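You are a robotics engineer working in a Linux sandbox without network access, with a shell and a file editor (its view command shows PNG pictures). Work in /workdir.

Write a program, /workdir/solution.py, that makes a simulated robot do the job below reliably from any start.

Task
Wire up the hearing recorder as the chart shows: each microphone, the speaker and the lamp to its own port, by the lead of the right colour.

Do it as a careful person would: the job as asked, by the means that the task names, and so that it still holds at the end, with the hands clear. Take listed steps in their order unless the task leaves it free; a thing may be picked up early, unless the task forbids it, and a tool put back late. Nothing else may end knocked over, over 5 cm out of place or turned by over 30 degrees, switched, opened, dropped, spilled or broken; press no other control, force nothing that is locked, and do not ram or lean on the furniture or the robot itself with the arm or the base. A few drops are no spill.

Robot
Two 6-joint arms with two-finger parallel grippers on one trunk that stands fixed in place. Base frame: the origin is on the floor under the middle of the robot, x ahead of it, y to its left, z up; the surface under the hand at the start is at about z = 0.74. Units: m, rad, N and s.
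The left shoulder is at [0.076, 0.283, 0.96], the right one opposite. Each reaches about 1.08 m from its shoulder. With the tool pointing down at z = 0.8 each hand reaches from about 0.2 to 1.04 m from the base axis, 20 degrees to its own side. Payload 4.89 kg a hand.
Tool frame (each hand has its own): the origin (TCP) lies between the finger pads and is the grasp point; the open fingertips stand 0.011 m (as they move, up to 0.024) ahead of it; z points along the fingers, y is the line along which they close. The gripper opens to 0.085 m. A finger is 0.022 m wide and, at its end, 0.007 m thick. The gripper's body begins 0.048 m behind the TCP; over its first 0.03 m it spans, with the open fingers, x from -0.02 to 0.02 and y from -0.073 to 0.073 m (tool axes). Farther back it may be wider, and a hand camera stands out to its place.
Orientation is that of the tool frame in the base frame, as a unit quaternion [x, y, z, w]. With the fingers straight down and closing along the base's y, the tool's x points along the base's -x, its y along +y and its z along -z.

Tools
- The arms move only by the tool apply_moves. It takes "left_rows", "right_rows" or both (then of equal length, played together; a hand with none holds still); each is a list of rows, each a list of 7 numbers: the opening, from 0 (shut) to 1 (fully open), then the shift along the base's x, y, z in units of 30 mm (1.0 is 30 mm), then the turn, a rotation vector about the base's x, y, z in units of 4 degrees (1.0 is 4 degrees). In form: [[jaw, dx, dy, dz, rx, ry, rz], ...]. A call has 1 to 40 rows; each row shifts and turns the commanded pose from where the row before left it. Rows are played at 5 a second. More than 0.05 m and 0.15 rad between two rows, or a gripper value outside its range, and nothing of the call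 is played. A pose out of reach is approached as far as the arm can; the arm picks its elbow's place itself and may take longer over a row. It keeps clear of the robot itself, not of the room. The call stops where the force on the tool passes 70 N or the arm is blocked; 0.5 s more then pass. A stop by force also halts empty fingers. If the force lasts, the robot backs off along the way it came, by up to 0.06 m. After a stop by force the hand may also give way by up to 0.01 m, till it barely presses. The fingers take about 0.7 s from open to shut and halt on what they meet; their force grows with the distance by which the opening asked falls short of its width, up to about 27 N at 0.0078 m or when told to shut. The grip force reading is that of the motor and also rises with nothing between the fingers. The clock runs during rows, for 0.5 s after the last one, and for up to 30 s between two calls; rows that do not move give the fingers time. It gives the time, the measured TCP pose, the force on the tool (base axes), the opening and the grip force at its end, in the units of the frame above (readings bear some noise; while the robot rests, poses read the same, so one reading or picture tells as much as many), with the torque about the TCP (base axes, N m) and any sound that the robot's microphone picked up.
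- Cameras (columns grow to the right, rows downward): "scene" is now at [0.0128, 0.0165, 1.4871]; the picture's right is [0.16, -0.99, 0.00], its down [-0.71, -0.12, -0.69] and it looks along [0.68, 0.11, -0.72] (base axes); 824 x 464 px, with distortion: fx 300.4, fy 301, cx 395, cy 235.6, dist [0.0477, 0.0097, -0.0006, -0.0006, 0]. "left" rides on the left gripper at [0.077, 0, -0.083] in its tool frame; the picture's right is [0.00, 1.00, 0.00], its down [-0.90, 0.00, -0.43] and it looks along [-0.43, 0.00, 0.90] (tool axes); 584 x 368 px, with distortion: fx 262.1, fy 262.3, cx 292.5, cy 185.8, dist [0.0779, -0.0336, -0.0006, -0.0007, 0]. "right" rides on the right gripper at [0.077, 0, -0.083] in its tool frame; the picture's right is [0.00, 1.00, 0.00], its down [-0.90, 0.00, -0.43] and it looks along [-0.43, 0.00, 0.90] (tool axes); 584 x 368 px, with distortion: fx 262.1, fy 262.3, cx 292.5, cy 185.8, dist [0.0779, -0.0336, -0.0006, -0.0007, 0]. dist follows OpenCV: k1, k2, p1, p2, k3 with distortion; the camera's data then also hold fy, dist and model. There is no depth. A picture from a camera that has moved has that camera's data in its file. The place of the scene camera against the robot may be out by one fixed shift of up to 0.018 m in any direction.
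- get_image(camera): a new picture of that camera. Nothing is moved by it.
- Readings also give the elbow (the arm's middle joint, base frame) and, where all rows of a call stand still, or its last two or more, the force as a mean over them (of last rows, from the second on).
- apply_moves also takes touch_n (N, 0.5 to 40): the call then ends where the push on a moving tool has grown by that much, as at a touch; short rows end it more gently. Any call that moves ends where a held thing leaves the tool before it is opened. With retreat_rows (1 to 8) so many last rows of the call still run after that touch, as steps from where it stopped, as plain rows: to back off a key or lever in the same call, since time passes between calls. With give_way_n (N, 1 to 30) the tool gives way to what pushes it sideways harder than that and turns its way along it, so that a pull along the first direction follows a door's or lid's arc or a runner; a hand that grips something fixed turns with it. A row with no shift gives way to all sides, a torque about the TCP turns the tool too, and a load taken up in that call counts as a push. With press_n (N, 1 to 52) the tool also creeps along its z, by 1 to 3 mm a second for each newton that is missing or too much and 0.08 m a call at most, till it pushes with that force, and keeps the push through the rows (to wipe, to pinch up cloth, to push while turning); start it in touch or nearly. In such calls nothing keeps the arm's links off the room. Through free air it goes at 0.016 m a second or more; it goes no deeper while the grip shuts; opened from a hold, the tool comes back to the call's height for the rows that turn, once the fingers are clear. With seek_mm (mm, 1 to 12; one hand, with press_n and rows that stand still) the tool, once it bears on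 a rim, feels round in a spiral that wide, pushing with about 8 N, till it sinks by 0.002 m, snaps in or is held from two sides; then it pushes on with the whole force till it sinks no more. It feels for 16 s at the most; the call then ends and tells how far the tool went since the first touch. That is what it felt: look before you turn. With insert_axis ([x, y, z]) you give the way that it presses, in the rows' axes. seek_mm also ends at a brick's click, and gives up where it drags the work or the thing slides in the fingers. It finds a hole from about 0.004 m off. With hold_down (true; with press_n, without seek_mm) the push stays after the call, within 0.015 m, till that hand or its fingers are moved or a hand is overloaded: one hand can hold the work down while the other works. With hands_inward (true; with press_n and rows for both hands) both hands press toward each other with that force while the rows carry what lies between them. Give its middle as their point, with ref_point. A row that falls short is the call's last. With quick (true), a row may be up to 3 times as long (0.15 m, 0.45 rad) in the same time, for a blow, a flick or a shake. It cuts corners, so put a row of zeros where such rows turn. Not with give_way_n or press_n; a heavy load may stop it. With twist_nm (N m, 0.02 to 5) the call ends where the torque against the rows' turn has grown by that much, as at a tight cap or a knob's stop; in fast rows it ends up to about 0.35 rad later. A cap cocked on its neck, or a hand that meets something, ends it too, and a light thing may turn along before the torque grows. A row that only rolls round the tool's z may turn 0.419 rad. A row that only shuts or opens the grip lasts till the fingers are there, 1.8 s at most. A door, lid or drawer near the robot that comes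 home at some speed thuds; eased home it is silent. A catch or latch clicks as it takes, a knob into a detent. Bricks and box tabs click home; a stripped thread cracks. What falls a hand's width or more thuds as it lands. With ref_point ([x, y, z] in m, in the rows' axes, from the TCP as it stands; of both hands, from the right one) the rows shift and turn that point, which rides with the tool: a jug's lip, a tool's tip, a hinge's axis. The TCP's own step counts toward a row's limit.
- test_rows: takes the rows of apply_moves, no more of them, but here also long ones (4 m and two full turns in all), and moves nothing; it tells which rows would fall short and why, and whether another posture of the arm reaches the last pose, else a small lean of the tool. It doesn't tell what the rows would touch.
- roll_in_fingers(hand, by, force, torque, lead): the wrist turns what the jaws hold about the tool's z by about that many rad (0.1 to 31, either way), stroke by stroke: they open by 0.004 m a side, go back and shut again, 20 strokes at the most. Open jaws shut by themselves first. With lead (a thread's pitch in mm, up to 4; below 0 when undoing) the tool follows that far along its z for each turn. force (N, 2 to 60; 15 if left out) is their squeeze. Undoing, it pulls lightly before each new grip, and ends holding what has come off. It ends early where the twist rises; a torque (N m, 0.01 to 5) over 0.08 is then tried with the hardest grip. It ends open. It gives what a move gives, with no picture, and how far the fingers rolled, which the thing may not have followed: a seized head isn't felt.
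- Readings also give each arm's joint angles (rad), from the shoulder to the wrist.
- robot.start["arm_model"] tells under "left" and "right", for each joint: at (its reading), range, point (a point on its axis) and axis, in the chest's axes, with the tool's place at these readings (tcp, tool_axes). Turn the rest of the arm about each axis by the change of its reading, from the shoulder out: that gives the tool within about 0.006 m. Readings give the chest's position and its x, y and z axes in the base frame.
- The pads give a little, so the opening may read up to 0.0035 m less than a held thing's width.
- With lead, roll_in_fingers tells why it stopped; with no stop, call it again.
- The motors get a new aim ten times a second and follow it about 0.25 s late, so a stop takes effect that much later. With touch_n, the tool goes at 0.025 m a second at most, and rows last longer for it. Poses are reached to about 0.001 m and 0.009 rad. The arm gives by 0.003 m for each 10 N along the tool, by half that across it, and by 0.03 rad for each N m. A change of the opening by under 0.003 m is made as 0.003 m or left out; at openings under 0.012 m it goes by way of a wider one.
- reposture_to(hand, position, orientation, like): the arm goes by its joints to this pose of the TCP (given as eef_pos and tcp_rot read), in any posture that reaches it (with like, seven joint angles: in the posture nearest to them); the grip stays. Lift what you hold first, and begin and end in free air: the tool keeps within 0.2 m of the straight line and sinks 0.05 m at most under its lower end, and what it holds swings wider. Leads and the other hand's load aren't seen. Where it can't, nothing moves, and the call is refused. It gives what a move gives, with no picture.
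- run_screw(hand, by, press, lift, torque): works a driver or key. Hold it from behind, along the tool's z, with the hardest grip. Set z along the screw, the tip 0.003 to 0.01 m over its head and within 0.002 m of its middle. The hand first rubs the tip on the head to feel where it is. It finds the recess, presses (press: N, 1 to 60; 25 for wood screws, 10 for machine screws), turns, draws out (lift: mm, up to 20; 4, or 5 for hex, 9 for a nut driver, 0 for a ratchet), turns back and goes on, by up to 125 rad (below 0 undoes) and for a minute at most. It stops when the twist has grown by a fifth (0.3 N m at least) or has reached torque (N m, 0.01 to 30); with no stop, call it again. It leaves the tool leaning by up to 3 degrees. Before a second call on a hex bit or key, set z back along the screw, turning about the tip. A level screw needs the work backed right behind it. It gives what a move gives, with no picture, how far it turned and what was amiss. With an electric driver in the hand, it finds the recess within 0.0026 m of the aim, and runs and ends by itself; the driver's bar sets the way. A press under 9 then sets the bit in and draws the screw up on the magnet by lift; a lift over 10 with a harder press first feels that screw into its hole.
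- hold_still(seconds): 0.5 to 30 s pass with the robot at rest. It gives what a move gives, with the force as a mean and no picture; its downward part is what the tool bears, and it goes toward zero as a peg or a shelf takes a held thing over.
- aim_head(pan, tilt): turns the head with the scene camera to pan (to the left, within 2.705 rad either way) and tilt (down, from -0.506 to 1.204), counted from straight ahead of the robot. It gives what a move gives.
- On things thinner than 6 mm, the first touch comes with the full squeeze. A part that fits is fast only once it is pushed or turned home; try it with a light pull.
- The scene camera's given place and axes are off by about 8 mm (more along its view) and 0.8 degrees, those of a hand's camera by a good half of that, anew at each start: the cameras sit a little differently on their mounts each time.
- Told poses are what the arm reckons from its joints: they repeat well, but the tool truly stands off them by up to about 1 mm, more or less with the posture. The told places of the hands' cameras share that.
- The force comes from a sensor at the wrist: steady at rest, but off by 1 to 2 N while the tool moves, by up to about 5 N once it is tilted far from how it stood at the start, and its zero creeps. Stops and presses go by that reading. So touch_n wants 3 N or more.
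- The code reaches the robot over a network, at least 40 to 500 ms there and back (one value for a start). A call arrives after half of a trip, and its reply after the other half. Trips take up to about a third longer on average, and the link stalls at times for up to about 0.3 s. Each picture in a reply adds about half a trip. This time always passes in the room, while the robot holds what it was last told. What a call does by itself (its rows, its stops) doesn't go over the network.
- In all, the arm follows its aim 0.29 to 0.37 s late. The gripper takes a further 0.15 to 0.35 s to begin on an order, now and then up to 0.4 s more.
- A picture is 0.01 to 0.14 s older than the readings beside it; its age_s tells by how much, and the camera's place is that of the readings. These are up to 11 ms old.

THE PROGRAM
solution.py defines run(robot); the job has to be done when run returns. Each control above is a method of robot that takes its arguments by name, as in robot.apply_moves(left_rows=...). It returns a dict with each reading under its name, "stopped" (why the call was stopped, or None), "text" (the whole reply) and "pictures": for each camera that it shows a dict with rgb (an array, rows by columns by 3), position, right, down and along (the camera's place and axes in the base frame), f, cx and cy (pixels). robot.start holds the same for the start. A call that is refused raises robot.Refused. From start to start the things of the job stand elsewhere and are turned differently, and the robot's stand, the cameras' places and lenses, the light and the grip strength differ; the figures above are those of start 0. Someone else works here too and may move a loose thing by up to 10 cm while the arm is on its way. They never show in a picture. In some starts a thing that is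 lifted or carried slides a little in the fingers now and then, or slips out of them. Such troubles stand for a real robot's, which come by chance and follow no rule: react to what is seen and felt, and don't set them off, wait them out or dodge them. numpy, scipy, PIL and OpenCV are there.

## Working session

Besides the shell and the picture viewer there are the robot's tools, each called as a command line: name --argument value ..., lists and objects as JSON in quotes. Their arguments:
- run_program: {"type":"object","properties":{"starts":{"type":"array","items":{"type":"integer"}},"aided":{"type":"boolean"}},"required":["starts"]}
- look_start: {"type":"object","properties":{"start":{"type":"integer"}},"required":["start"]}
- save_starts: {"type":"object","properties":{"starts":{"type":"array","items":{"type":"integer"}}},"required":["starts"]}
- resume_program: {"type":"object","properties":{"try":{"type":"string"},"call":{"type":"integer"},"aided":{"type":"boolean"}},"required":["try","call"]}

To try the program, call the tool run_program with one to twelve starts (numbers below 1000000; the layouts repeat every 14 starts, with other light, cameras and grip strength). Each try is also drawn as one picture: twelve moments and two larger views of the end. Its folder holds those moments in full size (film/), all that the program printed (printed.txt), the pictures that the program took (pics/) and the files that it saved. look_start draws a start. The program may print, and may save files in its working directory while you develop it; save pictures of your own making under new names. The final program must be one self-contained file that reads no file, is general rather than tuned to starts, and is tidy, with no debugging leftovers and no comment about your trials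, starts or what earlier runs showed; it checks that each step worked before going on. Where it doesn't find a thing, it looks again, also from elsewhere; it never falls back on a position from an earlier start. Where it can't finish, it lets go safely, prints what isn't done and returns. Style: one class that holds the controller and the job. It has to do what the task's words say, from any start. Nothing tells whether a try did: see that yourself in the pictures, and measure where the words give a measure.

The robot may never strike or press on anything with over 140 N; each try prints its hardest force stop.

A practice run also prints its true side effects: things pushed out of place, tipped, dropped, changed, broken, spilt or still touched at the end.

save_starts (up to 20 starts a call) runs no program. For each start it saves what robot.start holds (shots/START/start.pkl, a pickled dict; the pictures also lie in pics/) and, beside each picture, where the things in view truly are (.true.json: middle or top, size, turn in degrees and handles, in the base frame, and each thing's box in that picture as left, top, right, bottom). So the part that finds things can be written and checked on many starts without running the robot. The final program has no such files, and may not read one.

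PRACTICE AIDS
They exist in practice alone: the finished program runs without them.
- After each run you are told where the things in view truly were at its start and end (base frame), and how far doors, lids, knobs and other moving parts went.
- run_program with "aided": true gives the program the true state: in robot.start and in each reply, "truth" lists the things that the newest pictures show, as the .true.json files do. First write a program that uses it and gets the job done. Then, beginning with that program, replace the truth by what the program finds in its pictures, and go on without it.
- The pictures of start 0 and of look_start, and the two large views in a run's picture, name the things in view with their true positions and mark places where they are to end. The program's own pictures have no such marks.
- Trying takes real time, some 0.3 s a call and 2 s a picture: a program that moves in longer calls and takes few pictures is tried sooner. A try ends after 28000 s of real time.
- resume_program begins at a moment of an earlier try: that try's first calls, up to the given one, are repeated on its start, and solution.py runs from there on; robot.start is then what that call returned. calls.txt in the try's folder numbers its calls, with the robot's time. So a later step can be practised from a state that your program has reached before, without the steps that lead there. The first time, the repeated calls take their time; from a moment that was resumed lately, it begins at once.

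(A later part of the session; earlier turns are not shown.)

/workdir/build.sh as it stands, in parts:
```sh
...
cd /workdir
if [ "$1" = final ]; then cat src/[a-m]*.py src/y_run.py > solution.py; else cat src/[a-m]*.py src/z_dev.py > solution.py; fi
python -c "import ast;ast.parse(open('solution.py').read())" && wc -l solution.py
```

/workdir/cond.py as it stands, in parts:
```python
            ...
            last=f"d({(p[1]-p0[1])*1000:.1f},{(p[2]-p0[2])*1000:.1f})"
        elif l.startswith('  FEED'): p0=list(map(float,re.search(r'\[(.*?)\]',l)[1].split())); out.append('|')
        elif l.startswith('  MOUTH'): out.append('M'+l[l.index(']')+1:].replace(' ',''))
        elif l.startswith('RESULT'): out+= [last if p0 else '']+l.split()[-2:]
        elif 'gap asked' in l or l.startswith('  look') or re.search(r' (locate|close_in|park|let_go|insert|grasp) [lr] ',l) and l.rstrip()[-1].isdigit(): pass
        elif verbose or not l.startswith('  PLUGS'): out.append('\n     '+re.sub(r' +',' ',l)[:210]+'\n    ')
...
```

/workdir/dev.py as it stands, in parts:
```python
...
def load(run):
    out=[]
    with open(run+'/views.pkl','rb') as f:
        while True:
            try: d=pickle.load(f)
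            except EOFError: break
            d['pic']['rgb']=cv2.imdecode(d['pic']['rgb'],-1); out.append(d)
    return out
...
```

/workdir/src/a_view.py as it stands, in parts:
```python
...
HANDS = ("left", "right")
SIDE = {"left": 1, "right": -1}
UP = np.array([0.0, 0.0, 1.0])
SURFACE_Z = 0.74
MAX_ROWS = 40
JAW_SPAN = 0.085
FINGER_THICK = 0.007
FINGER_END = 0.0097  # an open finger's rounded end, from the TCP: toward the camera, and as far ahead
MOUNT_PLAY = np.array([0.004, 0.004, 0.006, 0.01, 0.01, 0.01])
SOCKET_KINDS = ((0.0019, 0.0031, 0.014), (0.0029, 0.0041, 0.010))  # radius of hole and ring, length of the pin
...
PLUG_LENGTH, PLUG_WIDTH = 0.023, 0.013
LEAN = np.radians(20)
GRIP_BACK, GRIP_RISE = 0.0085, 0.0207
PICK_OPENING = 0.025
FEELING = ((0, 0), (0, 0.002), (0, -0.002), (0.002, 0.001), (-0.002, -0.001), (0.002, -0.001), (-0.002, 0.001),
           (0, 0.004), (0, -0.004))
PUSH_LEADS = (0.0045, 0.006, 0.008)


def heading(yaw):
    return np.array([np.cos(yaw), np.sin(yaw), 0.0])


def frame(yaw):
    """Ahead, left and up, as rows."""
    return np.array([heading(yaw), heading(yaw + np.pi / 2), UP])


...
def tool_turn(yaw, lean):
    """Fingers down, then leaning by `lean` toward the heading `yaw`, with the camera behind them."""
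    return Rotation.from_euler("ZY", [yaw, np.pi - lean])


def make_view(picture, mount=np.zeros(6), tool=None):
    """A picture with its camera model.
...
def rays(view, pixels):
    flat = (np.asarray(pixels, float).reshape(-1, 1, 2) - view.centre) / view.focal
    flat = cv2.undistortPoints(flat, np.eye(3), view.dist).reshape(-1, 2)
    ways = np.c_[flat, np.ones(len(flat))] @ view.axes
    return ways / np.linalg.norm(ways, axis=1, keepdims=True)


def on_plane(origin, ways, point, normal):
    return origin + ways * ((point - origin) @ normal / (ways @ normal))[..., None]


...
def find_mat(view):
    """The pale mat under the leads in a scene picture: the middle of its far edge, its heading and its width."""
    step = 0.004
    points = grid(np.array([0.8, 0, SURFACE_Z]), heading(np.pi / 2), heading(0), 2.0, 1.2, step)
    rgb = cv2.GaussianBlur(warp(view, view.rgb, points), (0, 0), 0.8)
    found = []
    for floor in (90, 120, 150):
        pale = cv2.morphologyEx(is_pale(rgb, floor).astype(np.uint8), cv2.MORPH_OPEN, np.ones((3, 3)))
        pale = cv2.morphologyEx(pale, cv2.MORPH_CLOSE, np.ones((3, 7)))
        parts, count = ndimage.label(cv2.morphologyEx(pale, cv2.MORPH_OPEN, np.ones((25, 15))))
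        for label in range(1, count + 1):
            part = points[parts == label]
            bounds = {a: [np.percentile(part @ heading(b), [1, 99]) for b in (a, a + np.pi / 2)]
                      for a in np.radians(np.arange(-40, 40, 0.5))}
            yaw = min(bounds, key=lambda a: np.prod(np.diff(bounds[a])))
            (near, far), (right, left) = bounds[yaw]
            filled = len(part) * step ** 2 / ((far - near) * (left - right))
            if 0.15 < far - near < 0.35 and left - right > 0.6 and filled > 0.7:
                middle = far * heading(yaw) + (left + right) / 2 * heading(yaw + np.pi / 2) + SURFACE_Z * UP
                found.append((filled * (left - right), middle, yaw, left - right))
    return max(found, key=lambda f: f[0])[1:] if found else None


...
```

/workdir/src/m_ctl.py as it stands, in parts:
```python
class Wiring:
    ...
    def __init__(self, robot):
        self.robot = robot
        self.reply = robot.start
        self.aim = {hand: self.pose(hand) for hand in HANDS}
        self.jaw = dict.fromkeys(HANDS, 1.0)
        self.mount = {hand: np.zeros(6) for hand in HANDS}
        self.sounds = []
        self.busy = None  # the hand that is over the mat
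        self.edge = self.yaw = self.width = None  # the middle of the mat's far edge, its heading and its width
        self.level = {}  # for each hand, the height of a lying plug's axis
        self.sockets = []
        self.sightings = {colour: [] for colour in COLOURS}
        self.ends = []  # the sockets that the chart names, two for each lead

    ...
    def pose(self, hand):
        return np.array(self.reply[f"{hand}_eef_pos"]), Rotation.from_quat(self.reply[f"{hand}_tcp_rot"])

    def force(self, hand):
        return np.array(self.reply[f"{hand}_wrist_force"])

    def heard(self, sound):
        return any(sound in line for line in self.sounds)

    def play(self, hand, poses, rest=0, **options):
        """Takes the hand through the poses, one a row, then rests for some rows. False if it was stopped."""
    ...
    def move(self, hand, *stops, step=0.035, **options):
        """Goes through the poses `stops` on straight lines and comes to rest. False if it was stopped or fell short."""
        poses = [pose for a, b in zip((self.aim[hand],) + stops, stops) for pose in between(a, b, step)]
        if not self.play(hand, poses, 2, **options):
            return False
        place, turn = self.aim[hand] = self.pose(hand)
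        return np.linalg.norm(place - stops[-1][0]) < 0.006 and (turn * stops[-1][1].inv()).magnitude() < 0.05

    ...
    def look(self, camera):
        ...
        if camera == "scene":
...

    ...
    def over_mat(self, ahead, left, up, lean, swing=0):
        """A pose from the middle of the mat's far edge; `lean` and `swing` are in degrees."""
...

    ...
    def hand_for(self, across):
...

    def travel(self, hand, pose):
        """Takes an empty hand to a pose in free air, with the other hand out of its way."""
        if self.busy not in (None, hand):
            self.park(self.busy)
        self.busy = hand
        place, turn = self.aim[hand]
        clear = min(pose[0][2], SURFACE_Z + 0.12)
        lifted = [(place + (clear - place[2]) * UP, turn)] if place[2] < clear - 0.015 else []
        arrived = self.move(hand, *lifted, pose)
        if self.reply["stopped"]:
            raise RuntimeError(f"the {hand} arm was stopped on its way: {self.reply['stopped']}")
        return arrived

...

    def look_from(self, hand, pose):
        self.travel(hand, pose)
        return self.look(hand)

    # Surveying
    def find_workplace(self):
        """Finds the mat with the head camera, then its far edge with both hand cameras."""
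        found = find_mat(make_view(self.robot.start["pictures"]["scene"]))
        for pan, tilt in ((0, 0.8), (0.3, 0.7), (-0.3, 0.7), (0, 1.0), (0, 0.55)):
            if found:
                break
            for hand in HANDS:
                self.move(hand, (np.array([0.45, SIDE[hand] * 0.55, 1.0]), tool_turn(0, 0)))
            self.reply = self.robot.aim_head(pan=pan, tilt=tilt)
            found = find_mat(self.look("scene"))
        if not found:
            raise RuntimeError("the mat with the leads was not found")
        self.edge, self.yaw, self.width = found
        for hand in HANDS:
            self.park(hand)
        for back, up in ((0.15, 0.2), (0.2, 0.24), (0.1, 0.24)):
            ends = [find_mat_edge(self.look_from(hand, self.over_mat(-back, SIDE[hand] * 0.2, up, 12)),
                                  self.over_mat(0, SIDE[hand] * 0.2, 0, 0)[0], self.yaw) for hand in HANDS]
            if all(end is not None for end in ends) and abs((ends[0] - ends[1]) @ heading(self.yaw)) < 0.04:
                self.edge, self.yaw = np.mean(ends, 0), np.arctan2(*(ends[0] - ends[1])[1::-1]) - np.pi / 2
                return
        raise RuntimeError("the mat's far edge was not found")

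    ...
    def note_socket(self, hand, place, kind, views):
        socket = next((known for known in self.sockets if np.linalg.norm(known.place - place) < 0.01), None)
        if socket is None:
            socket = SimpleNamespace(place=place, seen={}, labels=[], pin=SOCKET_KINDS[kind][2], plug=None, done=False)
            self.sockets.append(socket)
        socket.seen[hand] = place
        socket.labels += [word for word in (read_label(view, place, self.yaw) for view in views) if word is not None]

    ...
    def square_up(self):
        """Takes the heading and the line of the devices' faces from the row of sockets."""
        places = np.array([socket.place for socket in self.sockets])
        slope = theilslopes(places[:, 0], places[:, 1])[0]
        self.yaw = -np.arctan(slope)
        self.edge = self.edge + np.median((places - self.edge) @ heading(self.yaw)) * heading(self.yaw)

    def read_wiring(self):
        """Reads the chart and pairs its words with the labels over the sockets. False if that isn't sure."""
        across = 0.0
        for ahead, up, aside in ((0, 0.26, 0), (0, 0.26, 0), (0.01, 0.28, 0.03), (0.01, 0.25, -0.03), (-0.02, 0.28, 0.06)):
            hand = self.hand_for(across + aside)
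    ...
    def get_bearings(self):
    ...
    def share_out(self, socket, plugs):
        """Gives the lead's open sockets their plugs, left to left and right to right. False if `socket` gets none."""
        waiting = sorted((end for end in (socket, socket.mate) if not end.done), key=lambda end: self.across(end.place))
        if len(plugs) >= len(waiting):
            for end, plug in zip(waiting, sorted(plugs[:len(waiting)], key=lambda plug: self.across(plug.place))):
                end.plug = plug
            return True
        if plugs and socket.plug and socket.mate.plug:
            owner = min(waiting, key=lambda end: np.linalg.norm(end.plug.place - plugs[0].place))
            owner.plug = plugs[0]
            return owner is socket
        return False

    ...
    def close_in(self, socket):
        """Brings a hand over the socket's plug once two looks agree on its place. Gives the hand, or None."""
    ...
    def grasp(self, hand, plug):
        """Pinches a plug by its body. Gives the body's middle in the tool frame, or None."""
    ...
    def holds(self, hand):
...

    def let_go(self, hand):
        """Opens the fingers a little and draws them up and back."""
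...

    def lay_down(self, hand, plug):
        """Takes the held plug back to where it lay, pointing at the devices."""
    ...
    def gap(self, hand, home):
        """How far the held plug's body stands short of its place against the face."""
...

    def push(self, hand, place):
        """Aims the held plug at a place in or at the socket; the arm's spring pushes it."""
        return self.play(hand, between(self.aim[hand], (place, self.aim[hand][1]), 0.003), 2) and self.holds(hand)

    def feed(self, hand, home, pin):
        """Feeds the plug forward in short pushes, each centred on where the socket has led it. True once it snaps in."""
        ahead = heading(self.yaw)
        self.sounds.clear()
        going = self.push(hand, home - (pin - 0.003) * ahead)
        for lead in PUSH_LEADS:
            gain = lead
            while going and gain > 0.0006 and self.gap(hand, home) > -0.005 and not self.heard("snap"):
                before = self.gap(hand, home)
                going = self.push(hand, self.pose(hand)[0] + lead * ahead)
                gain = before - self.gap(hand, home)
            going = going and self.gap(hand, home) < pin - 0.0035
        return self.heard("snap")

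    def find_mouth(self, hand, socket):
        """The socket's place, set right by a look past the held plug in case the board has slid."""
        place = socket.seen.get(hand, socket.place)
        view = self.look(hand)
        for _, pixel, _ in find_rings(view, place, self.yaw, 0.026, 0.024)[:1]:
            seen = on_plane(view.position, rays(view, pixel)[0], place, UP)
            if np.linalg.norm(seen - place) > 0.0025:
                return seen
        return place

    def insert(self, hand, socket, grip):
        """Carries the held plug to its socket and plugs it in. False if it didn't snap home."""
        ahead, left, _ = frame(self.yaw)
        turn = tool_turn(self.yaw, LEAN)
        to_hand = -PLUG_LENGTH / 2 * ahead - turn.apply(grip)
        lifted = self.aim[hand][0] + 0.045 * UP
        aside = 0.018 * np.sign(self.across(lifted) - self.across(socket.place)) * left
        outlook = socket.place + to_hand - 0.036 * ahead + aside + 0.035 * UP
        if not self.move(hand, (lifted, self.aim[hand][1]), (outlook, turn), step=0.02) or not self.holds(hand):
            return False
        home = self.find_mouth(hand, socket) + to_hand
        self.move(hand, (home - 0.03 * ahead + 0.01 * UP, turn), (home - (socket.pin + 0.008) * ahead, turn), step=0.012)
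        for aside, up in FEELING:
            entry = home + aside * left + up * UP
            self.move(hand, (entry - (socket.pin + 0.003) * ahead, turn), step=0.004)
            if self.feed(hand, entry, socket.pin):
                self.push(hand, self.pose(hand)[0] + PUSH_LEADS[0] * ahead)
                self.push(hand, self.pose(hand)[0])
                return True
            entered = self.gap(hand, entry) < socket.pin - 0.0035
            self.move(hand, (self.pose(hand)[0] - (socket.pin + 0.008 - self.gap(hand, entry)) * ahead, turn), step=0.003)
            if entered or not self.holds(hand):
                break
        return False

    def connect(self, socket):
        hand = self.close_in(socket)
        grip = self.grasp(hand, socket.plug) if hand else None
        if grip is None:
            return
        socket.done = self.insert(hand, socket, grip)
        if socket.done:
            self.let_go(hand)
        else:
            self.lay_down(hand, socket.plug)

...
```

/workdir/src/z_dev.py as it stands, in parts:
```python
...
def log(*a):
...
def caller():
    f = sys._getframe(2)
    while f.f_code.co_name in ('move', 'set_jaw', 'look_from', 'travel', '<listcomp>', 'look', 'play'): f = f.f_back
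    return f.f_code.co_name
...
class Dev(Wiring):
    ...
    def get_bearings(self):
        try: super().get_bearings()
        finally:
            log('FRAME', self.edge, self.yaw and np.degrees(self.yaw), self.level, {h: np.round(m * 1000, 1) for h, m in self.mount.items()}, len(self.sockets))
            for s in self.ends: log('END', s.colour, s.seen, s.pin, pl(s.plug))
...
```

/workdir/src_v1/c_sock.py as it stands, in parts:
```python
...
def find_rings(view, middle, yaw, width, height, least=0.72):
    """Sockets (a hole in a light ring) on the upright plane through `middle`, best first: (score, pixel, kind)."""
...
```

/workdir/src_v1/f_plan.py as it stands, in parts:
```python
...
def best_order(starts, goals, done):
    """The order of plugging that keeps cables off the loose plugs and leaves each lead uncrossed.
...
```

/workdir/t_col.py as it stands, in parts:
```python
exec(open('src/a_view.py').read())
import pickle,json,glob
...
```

```bash
cd /workdir && python - <<'EOF'
import re
s=open('src/m_ctl.py').read()
def sub(a,b,new):
    global s
    i=s.index(a); j=s.index(b,i) if b else len(s); s=s[:i]+new+s[j:]
def rep(a,b):
    global s
    assert a in s,a; s=s.replace(a,b)
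rep("""        self.edge = self.yaw = self.width = None  # the middle of the mat's far edge, its heading and its width
""","""        self.edge = self.yaw = self.width = self.depth = None  # the middle of the mat's far edge, its heading and size
""")
rep("self.edge, self.yaw, self.width = found","self.edge, self.yaw, self.width, self.depth = found")
sub("    def travel(self","    def look_from(self",'''    def fly(self, hand, pose):
        """Takes an empty hand up and then to a pose in free air. False if the arm falls short of it."""
        for _ in range(3):
            place, turn = self.aim[hand]
            clear = min(pose[0][2], SURFACE_Z + 0.12)
            lifted = [(place + (clear - place[2]) * UP, turn)] if place[2] < clear - 0.015 else []
            arrived = self.move(hand, *lifted, pose)
            if not self.reply["stopped"]:
                return arrived
        raise RuntimeError(f"the {hand} arm was stopped on its way: {self.reply['stopped']}")

    def park(self, hand):
        self.fly(hand, self.over_mat(-0.3, SIDE[hand] * 0.38, 0.24, 0))

''')
rep('''        self.travel(hand, pose)
        return self.look(hand)
''','''        """A picture from a hand at this pose, with the other hand out of its way."""
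        if self.busy == OTHER[hand]:
            self.park(self.busy)
        self.busy = hand
        self.fly(hand, pose)
        return self.look(hand)
''')
rep("plug=None, done=False)","plug=None, filled=False, snapped=False)")
rep('''        self.edge = self.edge + np.median((places - self.edge) @ heading(self.yaw)) * heading(self.yaw)
''','''        self.edge = self.edge + np.median((places - self.edge) @ heading(self.yaw)) * heading(self.yaw)
        shared = [socket.seen["left"] - socket.seen["right"] for socket in self.sockets if len(socket.seen) == len(HANDS)]
        for socket in self.sockets:
            for hand in set(HANDS) - set(socket.seen):
                socket.seen[hand] = socket.seen[OTHER[hand]] + SIDE[hand] * np.median(shared or [np.zeros(3)], 0)
''')
rep("if not end.done), key","if not end.filled), key")
sub("    def feed(self",None,'''    def feed(self, hand, home, leads, last_gap):
        """Pushes the plug on in short steps, each centred on where the socket has led it, till it snaps in or stalls.

        The aim runs ahead of the hand by each of the `leads` in turn, which bounds the force.
        """
        for lead in leads:
            gain = lead
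            while gain > STALL and self.gap(hand, home) > last_gap and not self.heard("snap"):
                before = self.gap(hand, home)
                if not self.push(hand, self.pose(hand)[0] + lead * heading(self.yaw)):
                    return
                gain = before - self.gap(hand, home)

    def hold_board(self, hand, socket):
        """Presses the loose board down with this hand, at its near edge and a little aside of the socket."""
        spot = 0.018 - self.depth, self.across(socket.place) + SIDE[hand] * 0.17
        mat = self.level[hand] - PLUG_WIDTH / 2 + FINGER_REACH - SURFACE_Z
        self.jaw[hand] = 0.0
        if self.fly(hand, self.over_mat(*spot, mat + 0.08, 0)) and self.move(hand, self.over_mat(*spot, mat + 0.012, 0)):
            self.move(hand, self.over_mat(*spot, mat - 0.005, 0), step=0.004, touch_n=4)
            if self.reply["stopped"]:
                self.play(hand, [], rest=5, press_n=HOLDING_FORCE, hold_down=True)
                self.aim[hand] = self.pose(hand)

    def press_home(self, hand, home, socket):
        """Pushes an entered plug till it snaps in; against a stiff socket the other hand holds the board."""
        self.feed(hand, home, FREE_LEADS[1:], -0.003)
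        stiff = not self.heard("snap") and self.holds(hand)
        if stiff:
            self.hold_board(OTHER[hand], socket)
            self.feed(hand, home, HELD_LEADS, self.gap(hand, home) - 0.012)
        if self.heard("snap"):
            self.push(hand, self.pose(hand)[0] + FREE_LEADS[0] * heading(self.yaw))
        self.push(hand, self.pose(hand)[0])
        if stiff:
            self.park(OTHER[hand])

    def withdraw(self, hand, home, pin):
        """Draws the plug back with a light pull. False if it is stuck in the socket."""
        gain = np.inf
        while gain > STALL and self.gap(hand, home) < pin + 0.005:
            before = self.gap(hand, home)
            self.push(hand, self.pose(hand)[0] - FREE_LEADS[0] * heading(self.yaw))
            gain = self.gap(hand, home) - before
        stuck = self.force(hand) @ heading(self.yaw) > 6
        self.push(hand, self.pose(hand)[0])
        return not stuck

    def follow_board(self, hand, socket):
        """Looks past the held plug at the empty sockets; if the board has slid, moves all places along with it."""
        view = self.look(hand)
        ahead, left, _ = frame(self.yaw)
        known = np.array([other.seen[hand] for other in self.sockets if not other.filled])
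        moves = []
        for _, pixel, _ in find_rings(view, socket.seen[hand], self.yaw, 0.24, 0.03, least=0.8):
            shifts = np.array([on_plane(view.position, rays(view, pixel)[0], place, UP) - place for place in known])
            nearest = np.linalg.norm(shifts, axis=1).argmin()
            if np.linalg.norm(shifts[nearest]) < 0.018:
                moves.append(((known[nearest] - socket.place) @ left, shifts[nearest] @ ahead, shifts[nearest] @ left))
        if not moves:
            return
        across, back, aside = np.array(moves).T
        slide, swing = np.linalg.lstsq([*np.c_[across ** 0, -across], (0, 0.05)], [*back, 0], rcond=None)[0]
        if np.hypot(slide, np.median(aside)) > 0.002:
            pivot, shift, turn = socket.place, slide * ahead + np.median(aside) * left, Rotation.from_rotvec(swing * UP)
            self.edge, self.yaw = pivot + shift + turn.apply(self.edge - pivot), self.yaw + swing
            for other in self.sockets:
                other.place = pivot + shift + turn.apply(other.place - pivot)
                other.seen = {side: pivot + shift + turn.apply(place - pivot) for side, place in other.seen.items()}

    def seat(self, hand, socket, grip):
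        """The hand's pose with the held plug home in the socket."""
        turn = tool_turn(self.yaw, LEAN)
        return socket.seen[hand] - PLUG_LENGTH / 2 * heading(self.yaw) - turn.apply(grip), turn

    def carry(self, hand, socket, grip):
        """Takes the held plug before its socket, with a look at that on the way. False if the plug was lost."""
        place, turn = self.aim[hand]
        home, level = self.seat(hand, socket, grip)
        aside = np.copysign(0.04, self.across(place) - self.across(home))
        outlook = home + (-0.036, aside, 0.035) @ frame(self.yaw)
        if not self.move(hand, (place + 0.045 * UP, turn), (outlook, level), step=0.02) or not self.holds(hand):
            return False
        self.follow_board(hand, socket)
        home, level = self.seat(hand, socket, grip)
        stops = [(home + offset @ frame(self.yaw), level) for offset in ((-0.032, 0, 0.025), (-socket.pin - 0.008, 0, 0))]
        return self.move(hand, *stops, step=0.015) and self.holds(hand)

    def insert(self, hand, socket, grip):
        """Feels for the socket's mouth with the held plug and presses the plug in. True if it stays in the socket."""
        ahead = heading(self.yaw)
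        place, turn = self.seat(hand, socket, grip)
        self.sounds.clear()
        for aside, up in FEELING:
            home = place + (0, aside, up) @ frame(self.yaw)
            self.move(hand, (home - (socket.pin + 0.003) * ahead, turn), step=0.004)
            self.push(hand, home - (socket.pin - 0.003) * ahead)
            self.feed(hand, home, FREE_LEADS[:1], -0.003)
            entered = self.heard("snap") or self.gap(hand, home) < socket.pin - 0.0045
            if entered:
                self.press_home(hand, home, socket)
            if self.heard("snap") or not self.withdraw(hand, home, socket.pin):
                return True
            if entered or not self.holds(hand):
                break
        return False

    def connect(self, socket):
        hand = self.close_in(socket)
        grip = self.grasp(hand, socket.plug) if hand else None
        if grip is None:
            return
        if self.carry(hand, socket, grip) and self.insert(hand, socket, grip):
            socket.filled, socket.snapped = True, self.heard("snap")
            self.let_go(hand)
        else:
            self.lay_down(hand, socket.plug)

    # The job

    def plug_all(self):
        starts = [self.across(end.plug.place if end.plug else end.place) for end in self.ends]
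        goals = [self.across(end.place) for end in self.ends]
        for number in best_order(starts, goals, [n for n, end in enumerate(self.ends) if end.filled]):
            for _ in range(3):
                if not self.ends[number].filled:
                    self.connect(self.ends[number])

    def inspect(self):
        """Looks along the row; a socket whose hole shows has lost its plug."""
        for across in np.linspace(0.375, -0.375, 4) * self.width * SIDE[self.busy]:
            hand = self.hand_for(across)
            self.jaw[hand] = 1.0
            view = self.look_from(hand, self.over_mat(-0.09, across, 0.135, 20))
            for socket in self.ends:
                near = socket.filled and abs(self.across(socket.place) - across) < 0.13
                if near and find_rings(view, socket.seen[hand], self.yaw, 0.008, 0.008, least=0.84):
                    socket.filled = socket.snapped = False

    def work(self):
        try:
            self.get_bearings()
            for _ in range(3):
                self.plug_all()
                self.inspect()
                if all(socket.filled for socket in self.ends):
                    break
        except (RuntimeError, self.robot.Refused) as trouble:
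            print(f"Stopped early: {trouble}")
        if self.busy:
            self.park(self.busy)
        for socket in self.ends:
            if not socket.snapped:
                print(f"Not done: the {socket.colour} lead is not home in its socket at {np.round(socket.place, 3)}.")
''')
open('src/m_ctl.py','w').write(s)
s=open('src/a_view.py').read()
rep("PUSH_LEADS = (0.0045, 0.006, 0.008)\n","FREE_LEADS, HELD_LEADS = (0.0045, 0.006), (0.008, 0.010, 0.012)\nSTALL = 0.0006\nHOLDING_FORCE = 35\n")
rep("GRIP_BACK, GRIP_RISE = 0.0085,","GRIP_BACK, GRIP_RISE = 0.0115,")
rep('SIDE = {"left": 1, "right": -1}\n','SIDE = {"left": 1, "right": -1}\nOTHER = {"left": "right", "right": "left"}\n')
rep("FINGER_THICK = 0.007\n","FINGER_THICK = 0.007\nFINGER_REACH = 0.024  # the shut fingers' ends, from the TCP\n")
rep("middle, yaw, left - right))","middle, yaw, left - right, far - near))")
rep("its heading and its width.","its heading, width and depth.")
open('src/a_view.py','w').write(s)
s=open('src/z_dev.py').read()
sub("    def feed(self","    def push(self",'''    def insert(self, hand, socket, grip):
        self.home = self.seat(hand, socket, grip)[0]; log('  FEED', self.home, socket.pin)
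        return super().insert(hand, socket, grip)
''')
sub("    def find_mouth(self","    def connect(self",'''    def follow_board(self, hand, socket):
        q = socket.seen[hand]; y = self.yaw; super().follow_board(hand, socket); v = self.last
        log('  MOUTH', np.round(1000 * (socket.seen[hand] - q), 1)[:2].tolist(), round(float(np.degrees(self.yaw - y)), 1), [(round(float(s), 2), np.round(1000 * (on_plane(v.position, rays(v, px)[0], q, UP) - q), 1)[:2].tolist()) for s, px, _ in find_rings(v, q, y, 0.026, 0.024)])
''')
rep("s.done","s.filled"); rep("socket.done","socket.snapped")
rep("'travel',","'fly',")
rep("self.level, {h","self.depth, {h: round(float(z), 4) for h, z in self.level.items()}, {h")
open('src/z_dev.py','w').write(s)
s=open('cond.py').read()
rep("'M'+l[l.index(']')+1:].replace(' ','')","'M'+l[7:].replace(' ','').replace('[0.0,0.0]0.0','')")
rep("        elif l.startswith('RESULT')","        elif ' hold_board ' in l and not verbose: out.append('H'+re.search(r'F \\[.*?, .*?, (.*?)\\]',l)[1])\n        elif ' insert ' in l and l.rstrip()[-1].isdigit(): out.append('/')\n        elif l.startswith('RESULT')")
rep("(locate|close_in|park|let_go|insert|grasp)","(locate|close_in|park|let_go|carry|grasp|inspect)")
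rep("out.append('|')","pass")
open('cond.py','w').write(s)
EOF
./build.sh; python - <<'EOF'
import glob,pickle,numpy as np
exec(open('/workdir/src/a_view.py').read())
print([round(float(find_mat(make_view(pickle.load(open(f'/workdir/shots/{k}/start.pkl','rb'))['pictures']['scene']))[3]),3) for k in range(60)])
EOF
```

```text
1070 solution.py
[0.252, 0.256, 0.248, 0.256, 0.251, 0.256, 0.249, 0.234, 0.248, 0.242, 0.249, 0.252, 0.248, 0.247, 0.245, 0.244, 0.248, 0.254, 0.252, 0.252, 0.252, 0.24, 0.252, 0.248, 0.252, 0.246, 0.236, 0.24, 0.252, 0.249, 0.256, 0.248, 0.246, 0.246, 0.24, 0.24, 0.248, 0.248, 0.249, 0.244, 0.264, 0.252, 0.236, 0.255, 0.248, 0.252, 0.253, 0.257, 0.265, 0.256, 0.252, 0.246, 0.245, 0.251, 0.244, 0.249, 0.253, 0.244, 0.254, 0.248]
```

run_program --starts '[0,1,2]' --aided true

```text
start 0: the program ran to its end; ended at 1484 s after 754 calls; force stops 0; side effects: none; picture: runs/016_start0/film.png
truly, at the start (base frame, m): red lead middle [0.668, 0.27, 0.753]; red plug middle [0.777, 0.234, 0.756], turned -90.0 degrees; red plug middle [0.777, 0.306, 0.756], turned -90.0 degrees; blue lead middle [0.668, 0.4, 0.753]; blue plug middle [0.777, 0.364, 0.756], turned -90.0 degrees; blue plug middle [0.777, 0.436, 0.756], turned -90.0 degrees; green lead middle [0.668, 0.14, 0.753]; green plug middle [0.777, 0.104, 0.756], turned -90.0 degrees; green plug middle [0.777, 0.176, 0.756], turned -90.0 degrees; yellow lead middle [0.668, 0.01, 0.753]; yellow plug middle [0.777, 0.046, 0.756], turned -90.0 degrees; yellow plug middle [0.777, -0.026, 0.756], turned -90.0 degrees; white lead middle [0.668, -0.25, 0.753]; white plug middle [0.778, -0.214, 0.756], turned -90.0 degrees; white plug middle [0.778, -0.286, 0.756],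 turned -90.0 degrees; orange lead middle [0.668, -0.12, 0.753]
truly, at the end (base frame, m): red lead middle [0.737, 0.298, 0.762]; red plug middle [0.824, 0.17, 0.776], turned -91.0 degrees; red plug middle [0.824, 0.424, 0.776], turned -89.0 degrees; blue lead middle [0.718, 0.193, 0.763]; blue plug middle [0.824, 0.132, 0.776], turned -90.0 degrees; blue plug middle [0.825, 0.25, 0.776], turned -90.0 degrees; green lead middle [0.697, 0.119, 0.758]; green plug middle [0.825, 0.094, 0.776], turned -90.0 degrees; green plug middle [0.781, 0.177, 0.756], turned -88.0 degrees; yellow lead middle [0.696, 0.031, 0.758]; yellow plug middle [0.824, 0.056, 0.776], turned -90.0 degrees; yellow plug middle [0.78, -0.028, 0.756], turned -93.0 degrees; white lead middle [0.751, -0.128, 0.769]; white plug middle [0.823, 0.018, 0.776], turned -90.0 degrees; white plug middle [0.826, -0.274, 0.776], turned -91.0 degrees; orange lead middle [0.717, -0.057, 0.761]
Not done: the green lead is not home in its socket at [0.836 0.337 0.776].
Not done: the yellow lead is not home in its socket at [ 0.835 -0.188  0.775].

start 1: the program ran to its end; ended at 1351 s after 716 calls; force stops 0; side effects: none; picture: runs/016_start1/film.png
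truly, at the start (base frame, m): red lead middle [0.668, 0.27, 0.753]; red plug middle [0.777, 0.234, 0.756], turned -90.0 degrees; red plug middle [0.777, 0.306, 0.756], turned -90.0 degrees; blue lead middle [0.668, 0.4, 0.753]; blue plug middle [0.777, 0.364, 0.756], turned -90.0 degrees; blue plug middle [0.777, 0.436, 0.756], turned -90.0 degrees; green lead middle [0.668, 0.14, 0.753]; green plug middle [0.777, 0.104, 0.756], turned -90.0 degrees; green plug middle [0.777, 0.176, 0.756], turned -90.0 degrees; yellow lead middle [0.668, 0.01, 0.753]; yellow plug middle [0.777, 0.046, 0.756], turned -90.0 degrees; yellow plug middle [0.777, -0.026, 0.756], turned -90.0 degrees; white lead middle [0.668, -0.25, 0.753]; white plug middle [0.777, -0.214, 0.756], turned -90.0 degrees; white plug middle [0.777, -0.286, 0.756], turned -90.0 degrees; orange lead middle [0.668, -0.12, 0.753]
truly, at the end (base frame, m): red lead middle [0.733, 0.301, 0.765]; red plug middle [0.818, 0.172, 0.776], turned -92.0 degrees; red plug middle [0.823, 0.426, 0.776], turned -90.0 degrees; blue lead middle [0.711, 0.196, 0.762]; blue plug middle [0.817, 0.134, 0.775], turned -91.0 degrees; blue plug middle [0.819, 0.252, 0.776], turned -91.0 degrees; green lead middle [0.709, 0.257, 0.757]; green plug middle [0.776, 0.116, 0.756], turned -143.0 degrees; green plug middle [0.821, 0.338, 0.776], turned -90.0 degrees; yellow lead middle [0.723, -0.061, 0.765]; yellow plug middle [0.816, 0.058, 0.776], turned -90.0 degrees; yellow plug middle [0.811, -0.184, 0.776], turned -92.0 degrees; white lead middle [0.734, -0.123, 0.768]; white plug middle [0.815, 0.02, 0.776], turned -90.0 degrees; white plug middle [0.801, -0.272, 0.776], turned -93.0 degrees; orange lead middle [0.705, -0.052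, 0.761]
Not done: the green lead is not home in its socket at [0.837 0.094 0.776].
Not done: the white lead is not home in its socket at [ 0.836 -0.275  0.777].

start 2: the program ran to its end; ended at 1931 s after 907 calls; force stops 0; side effects: none; picture: runs/016_start2/film.png
truly, at the start (base frame, m): red lead middle [0.668, 0.32, 0.753]; red plug middle [0.777, 0.284, 0.756], turned -90.0 degrees; red plug middle [0.777, 0.356, 0.756], turned -90.0 degrees; blue lead middle [0.668, 0.45, 0.753]; blue plug middle [0.777, 0.414, 0.756], turned -90.0 degrees; blue plug middle [0.777, 0.486, 0.756], turned -90.0 degrees; green lead middle [0.668, 0.19, 0.753]; green plug middle [0.777, 0.154, 0.756], turned -90.0 degrees; green plug middle [0.777, 0.226, 0.756], turned -90.0 degrees; yellow lead middle [0.668, 0.06, 0.753]; yellow plug middle [0.777, 0.096, 0.756], turned -90.0 degrees; yellow plug middle [0.777, 0.024, 0.756], turned -90.0 degrees; white lead middle [0.668, -0.2, 0.753]; white plug middle [0.777, -0.164, 0.756], turned -90.0 degrees; white plug middle [0.777, -0.236, 0.756], turned -90.0 degrees; orange lead middle [0.668, -0.07, 0.753]
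truly, at the end (base frame, m): red lead middle [0.728, 0.341, 0.762]; red plug middle [0.82, 0.22, 0.776], turned -90.0 degrees; red plug middle [0.81, 0.472, 0.775], turned -86.0 degrees; blue lead middle [0.709, 0.285, 0.758]; blue plug middle [0.821, 0.182, 0.776], turned -90.0 degrees; blue plug middle [0.758, 0.447, 0.756], turned -33.0 degrees; green lead middle [0.729, 0.263, 0.762]; green plug middle [0.822, 0.144, 0.776], turned -90.0 degrees; green plug middle [0.818, 0.385, 0.776], turned -88.0 degrees; yellow lead middle [0.732, -0.015, 0.765]; yellow plug middle [0.822, 0.105, 0.776], turned -88.0 degrees; yellow plug middle [0.825, -0.136, 0.776], turned -91.0 degrees; white lead middle [0.751, -0.079, 0.769]; white plug middle [0.823, 0.068, 0.776], turned -90.0 degrees; white plug middle [0.827, -0.225, 0.776], turned -90.0 degrees; orange lead middle [0.716, -0.009, 0.761]
Not done: the red lead is not home in its socket at [0.829 0.475 0.776].
Not done: the blue lead is not home in its socket at [0.831 0.3   0.776].
```

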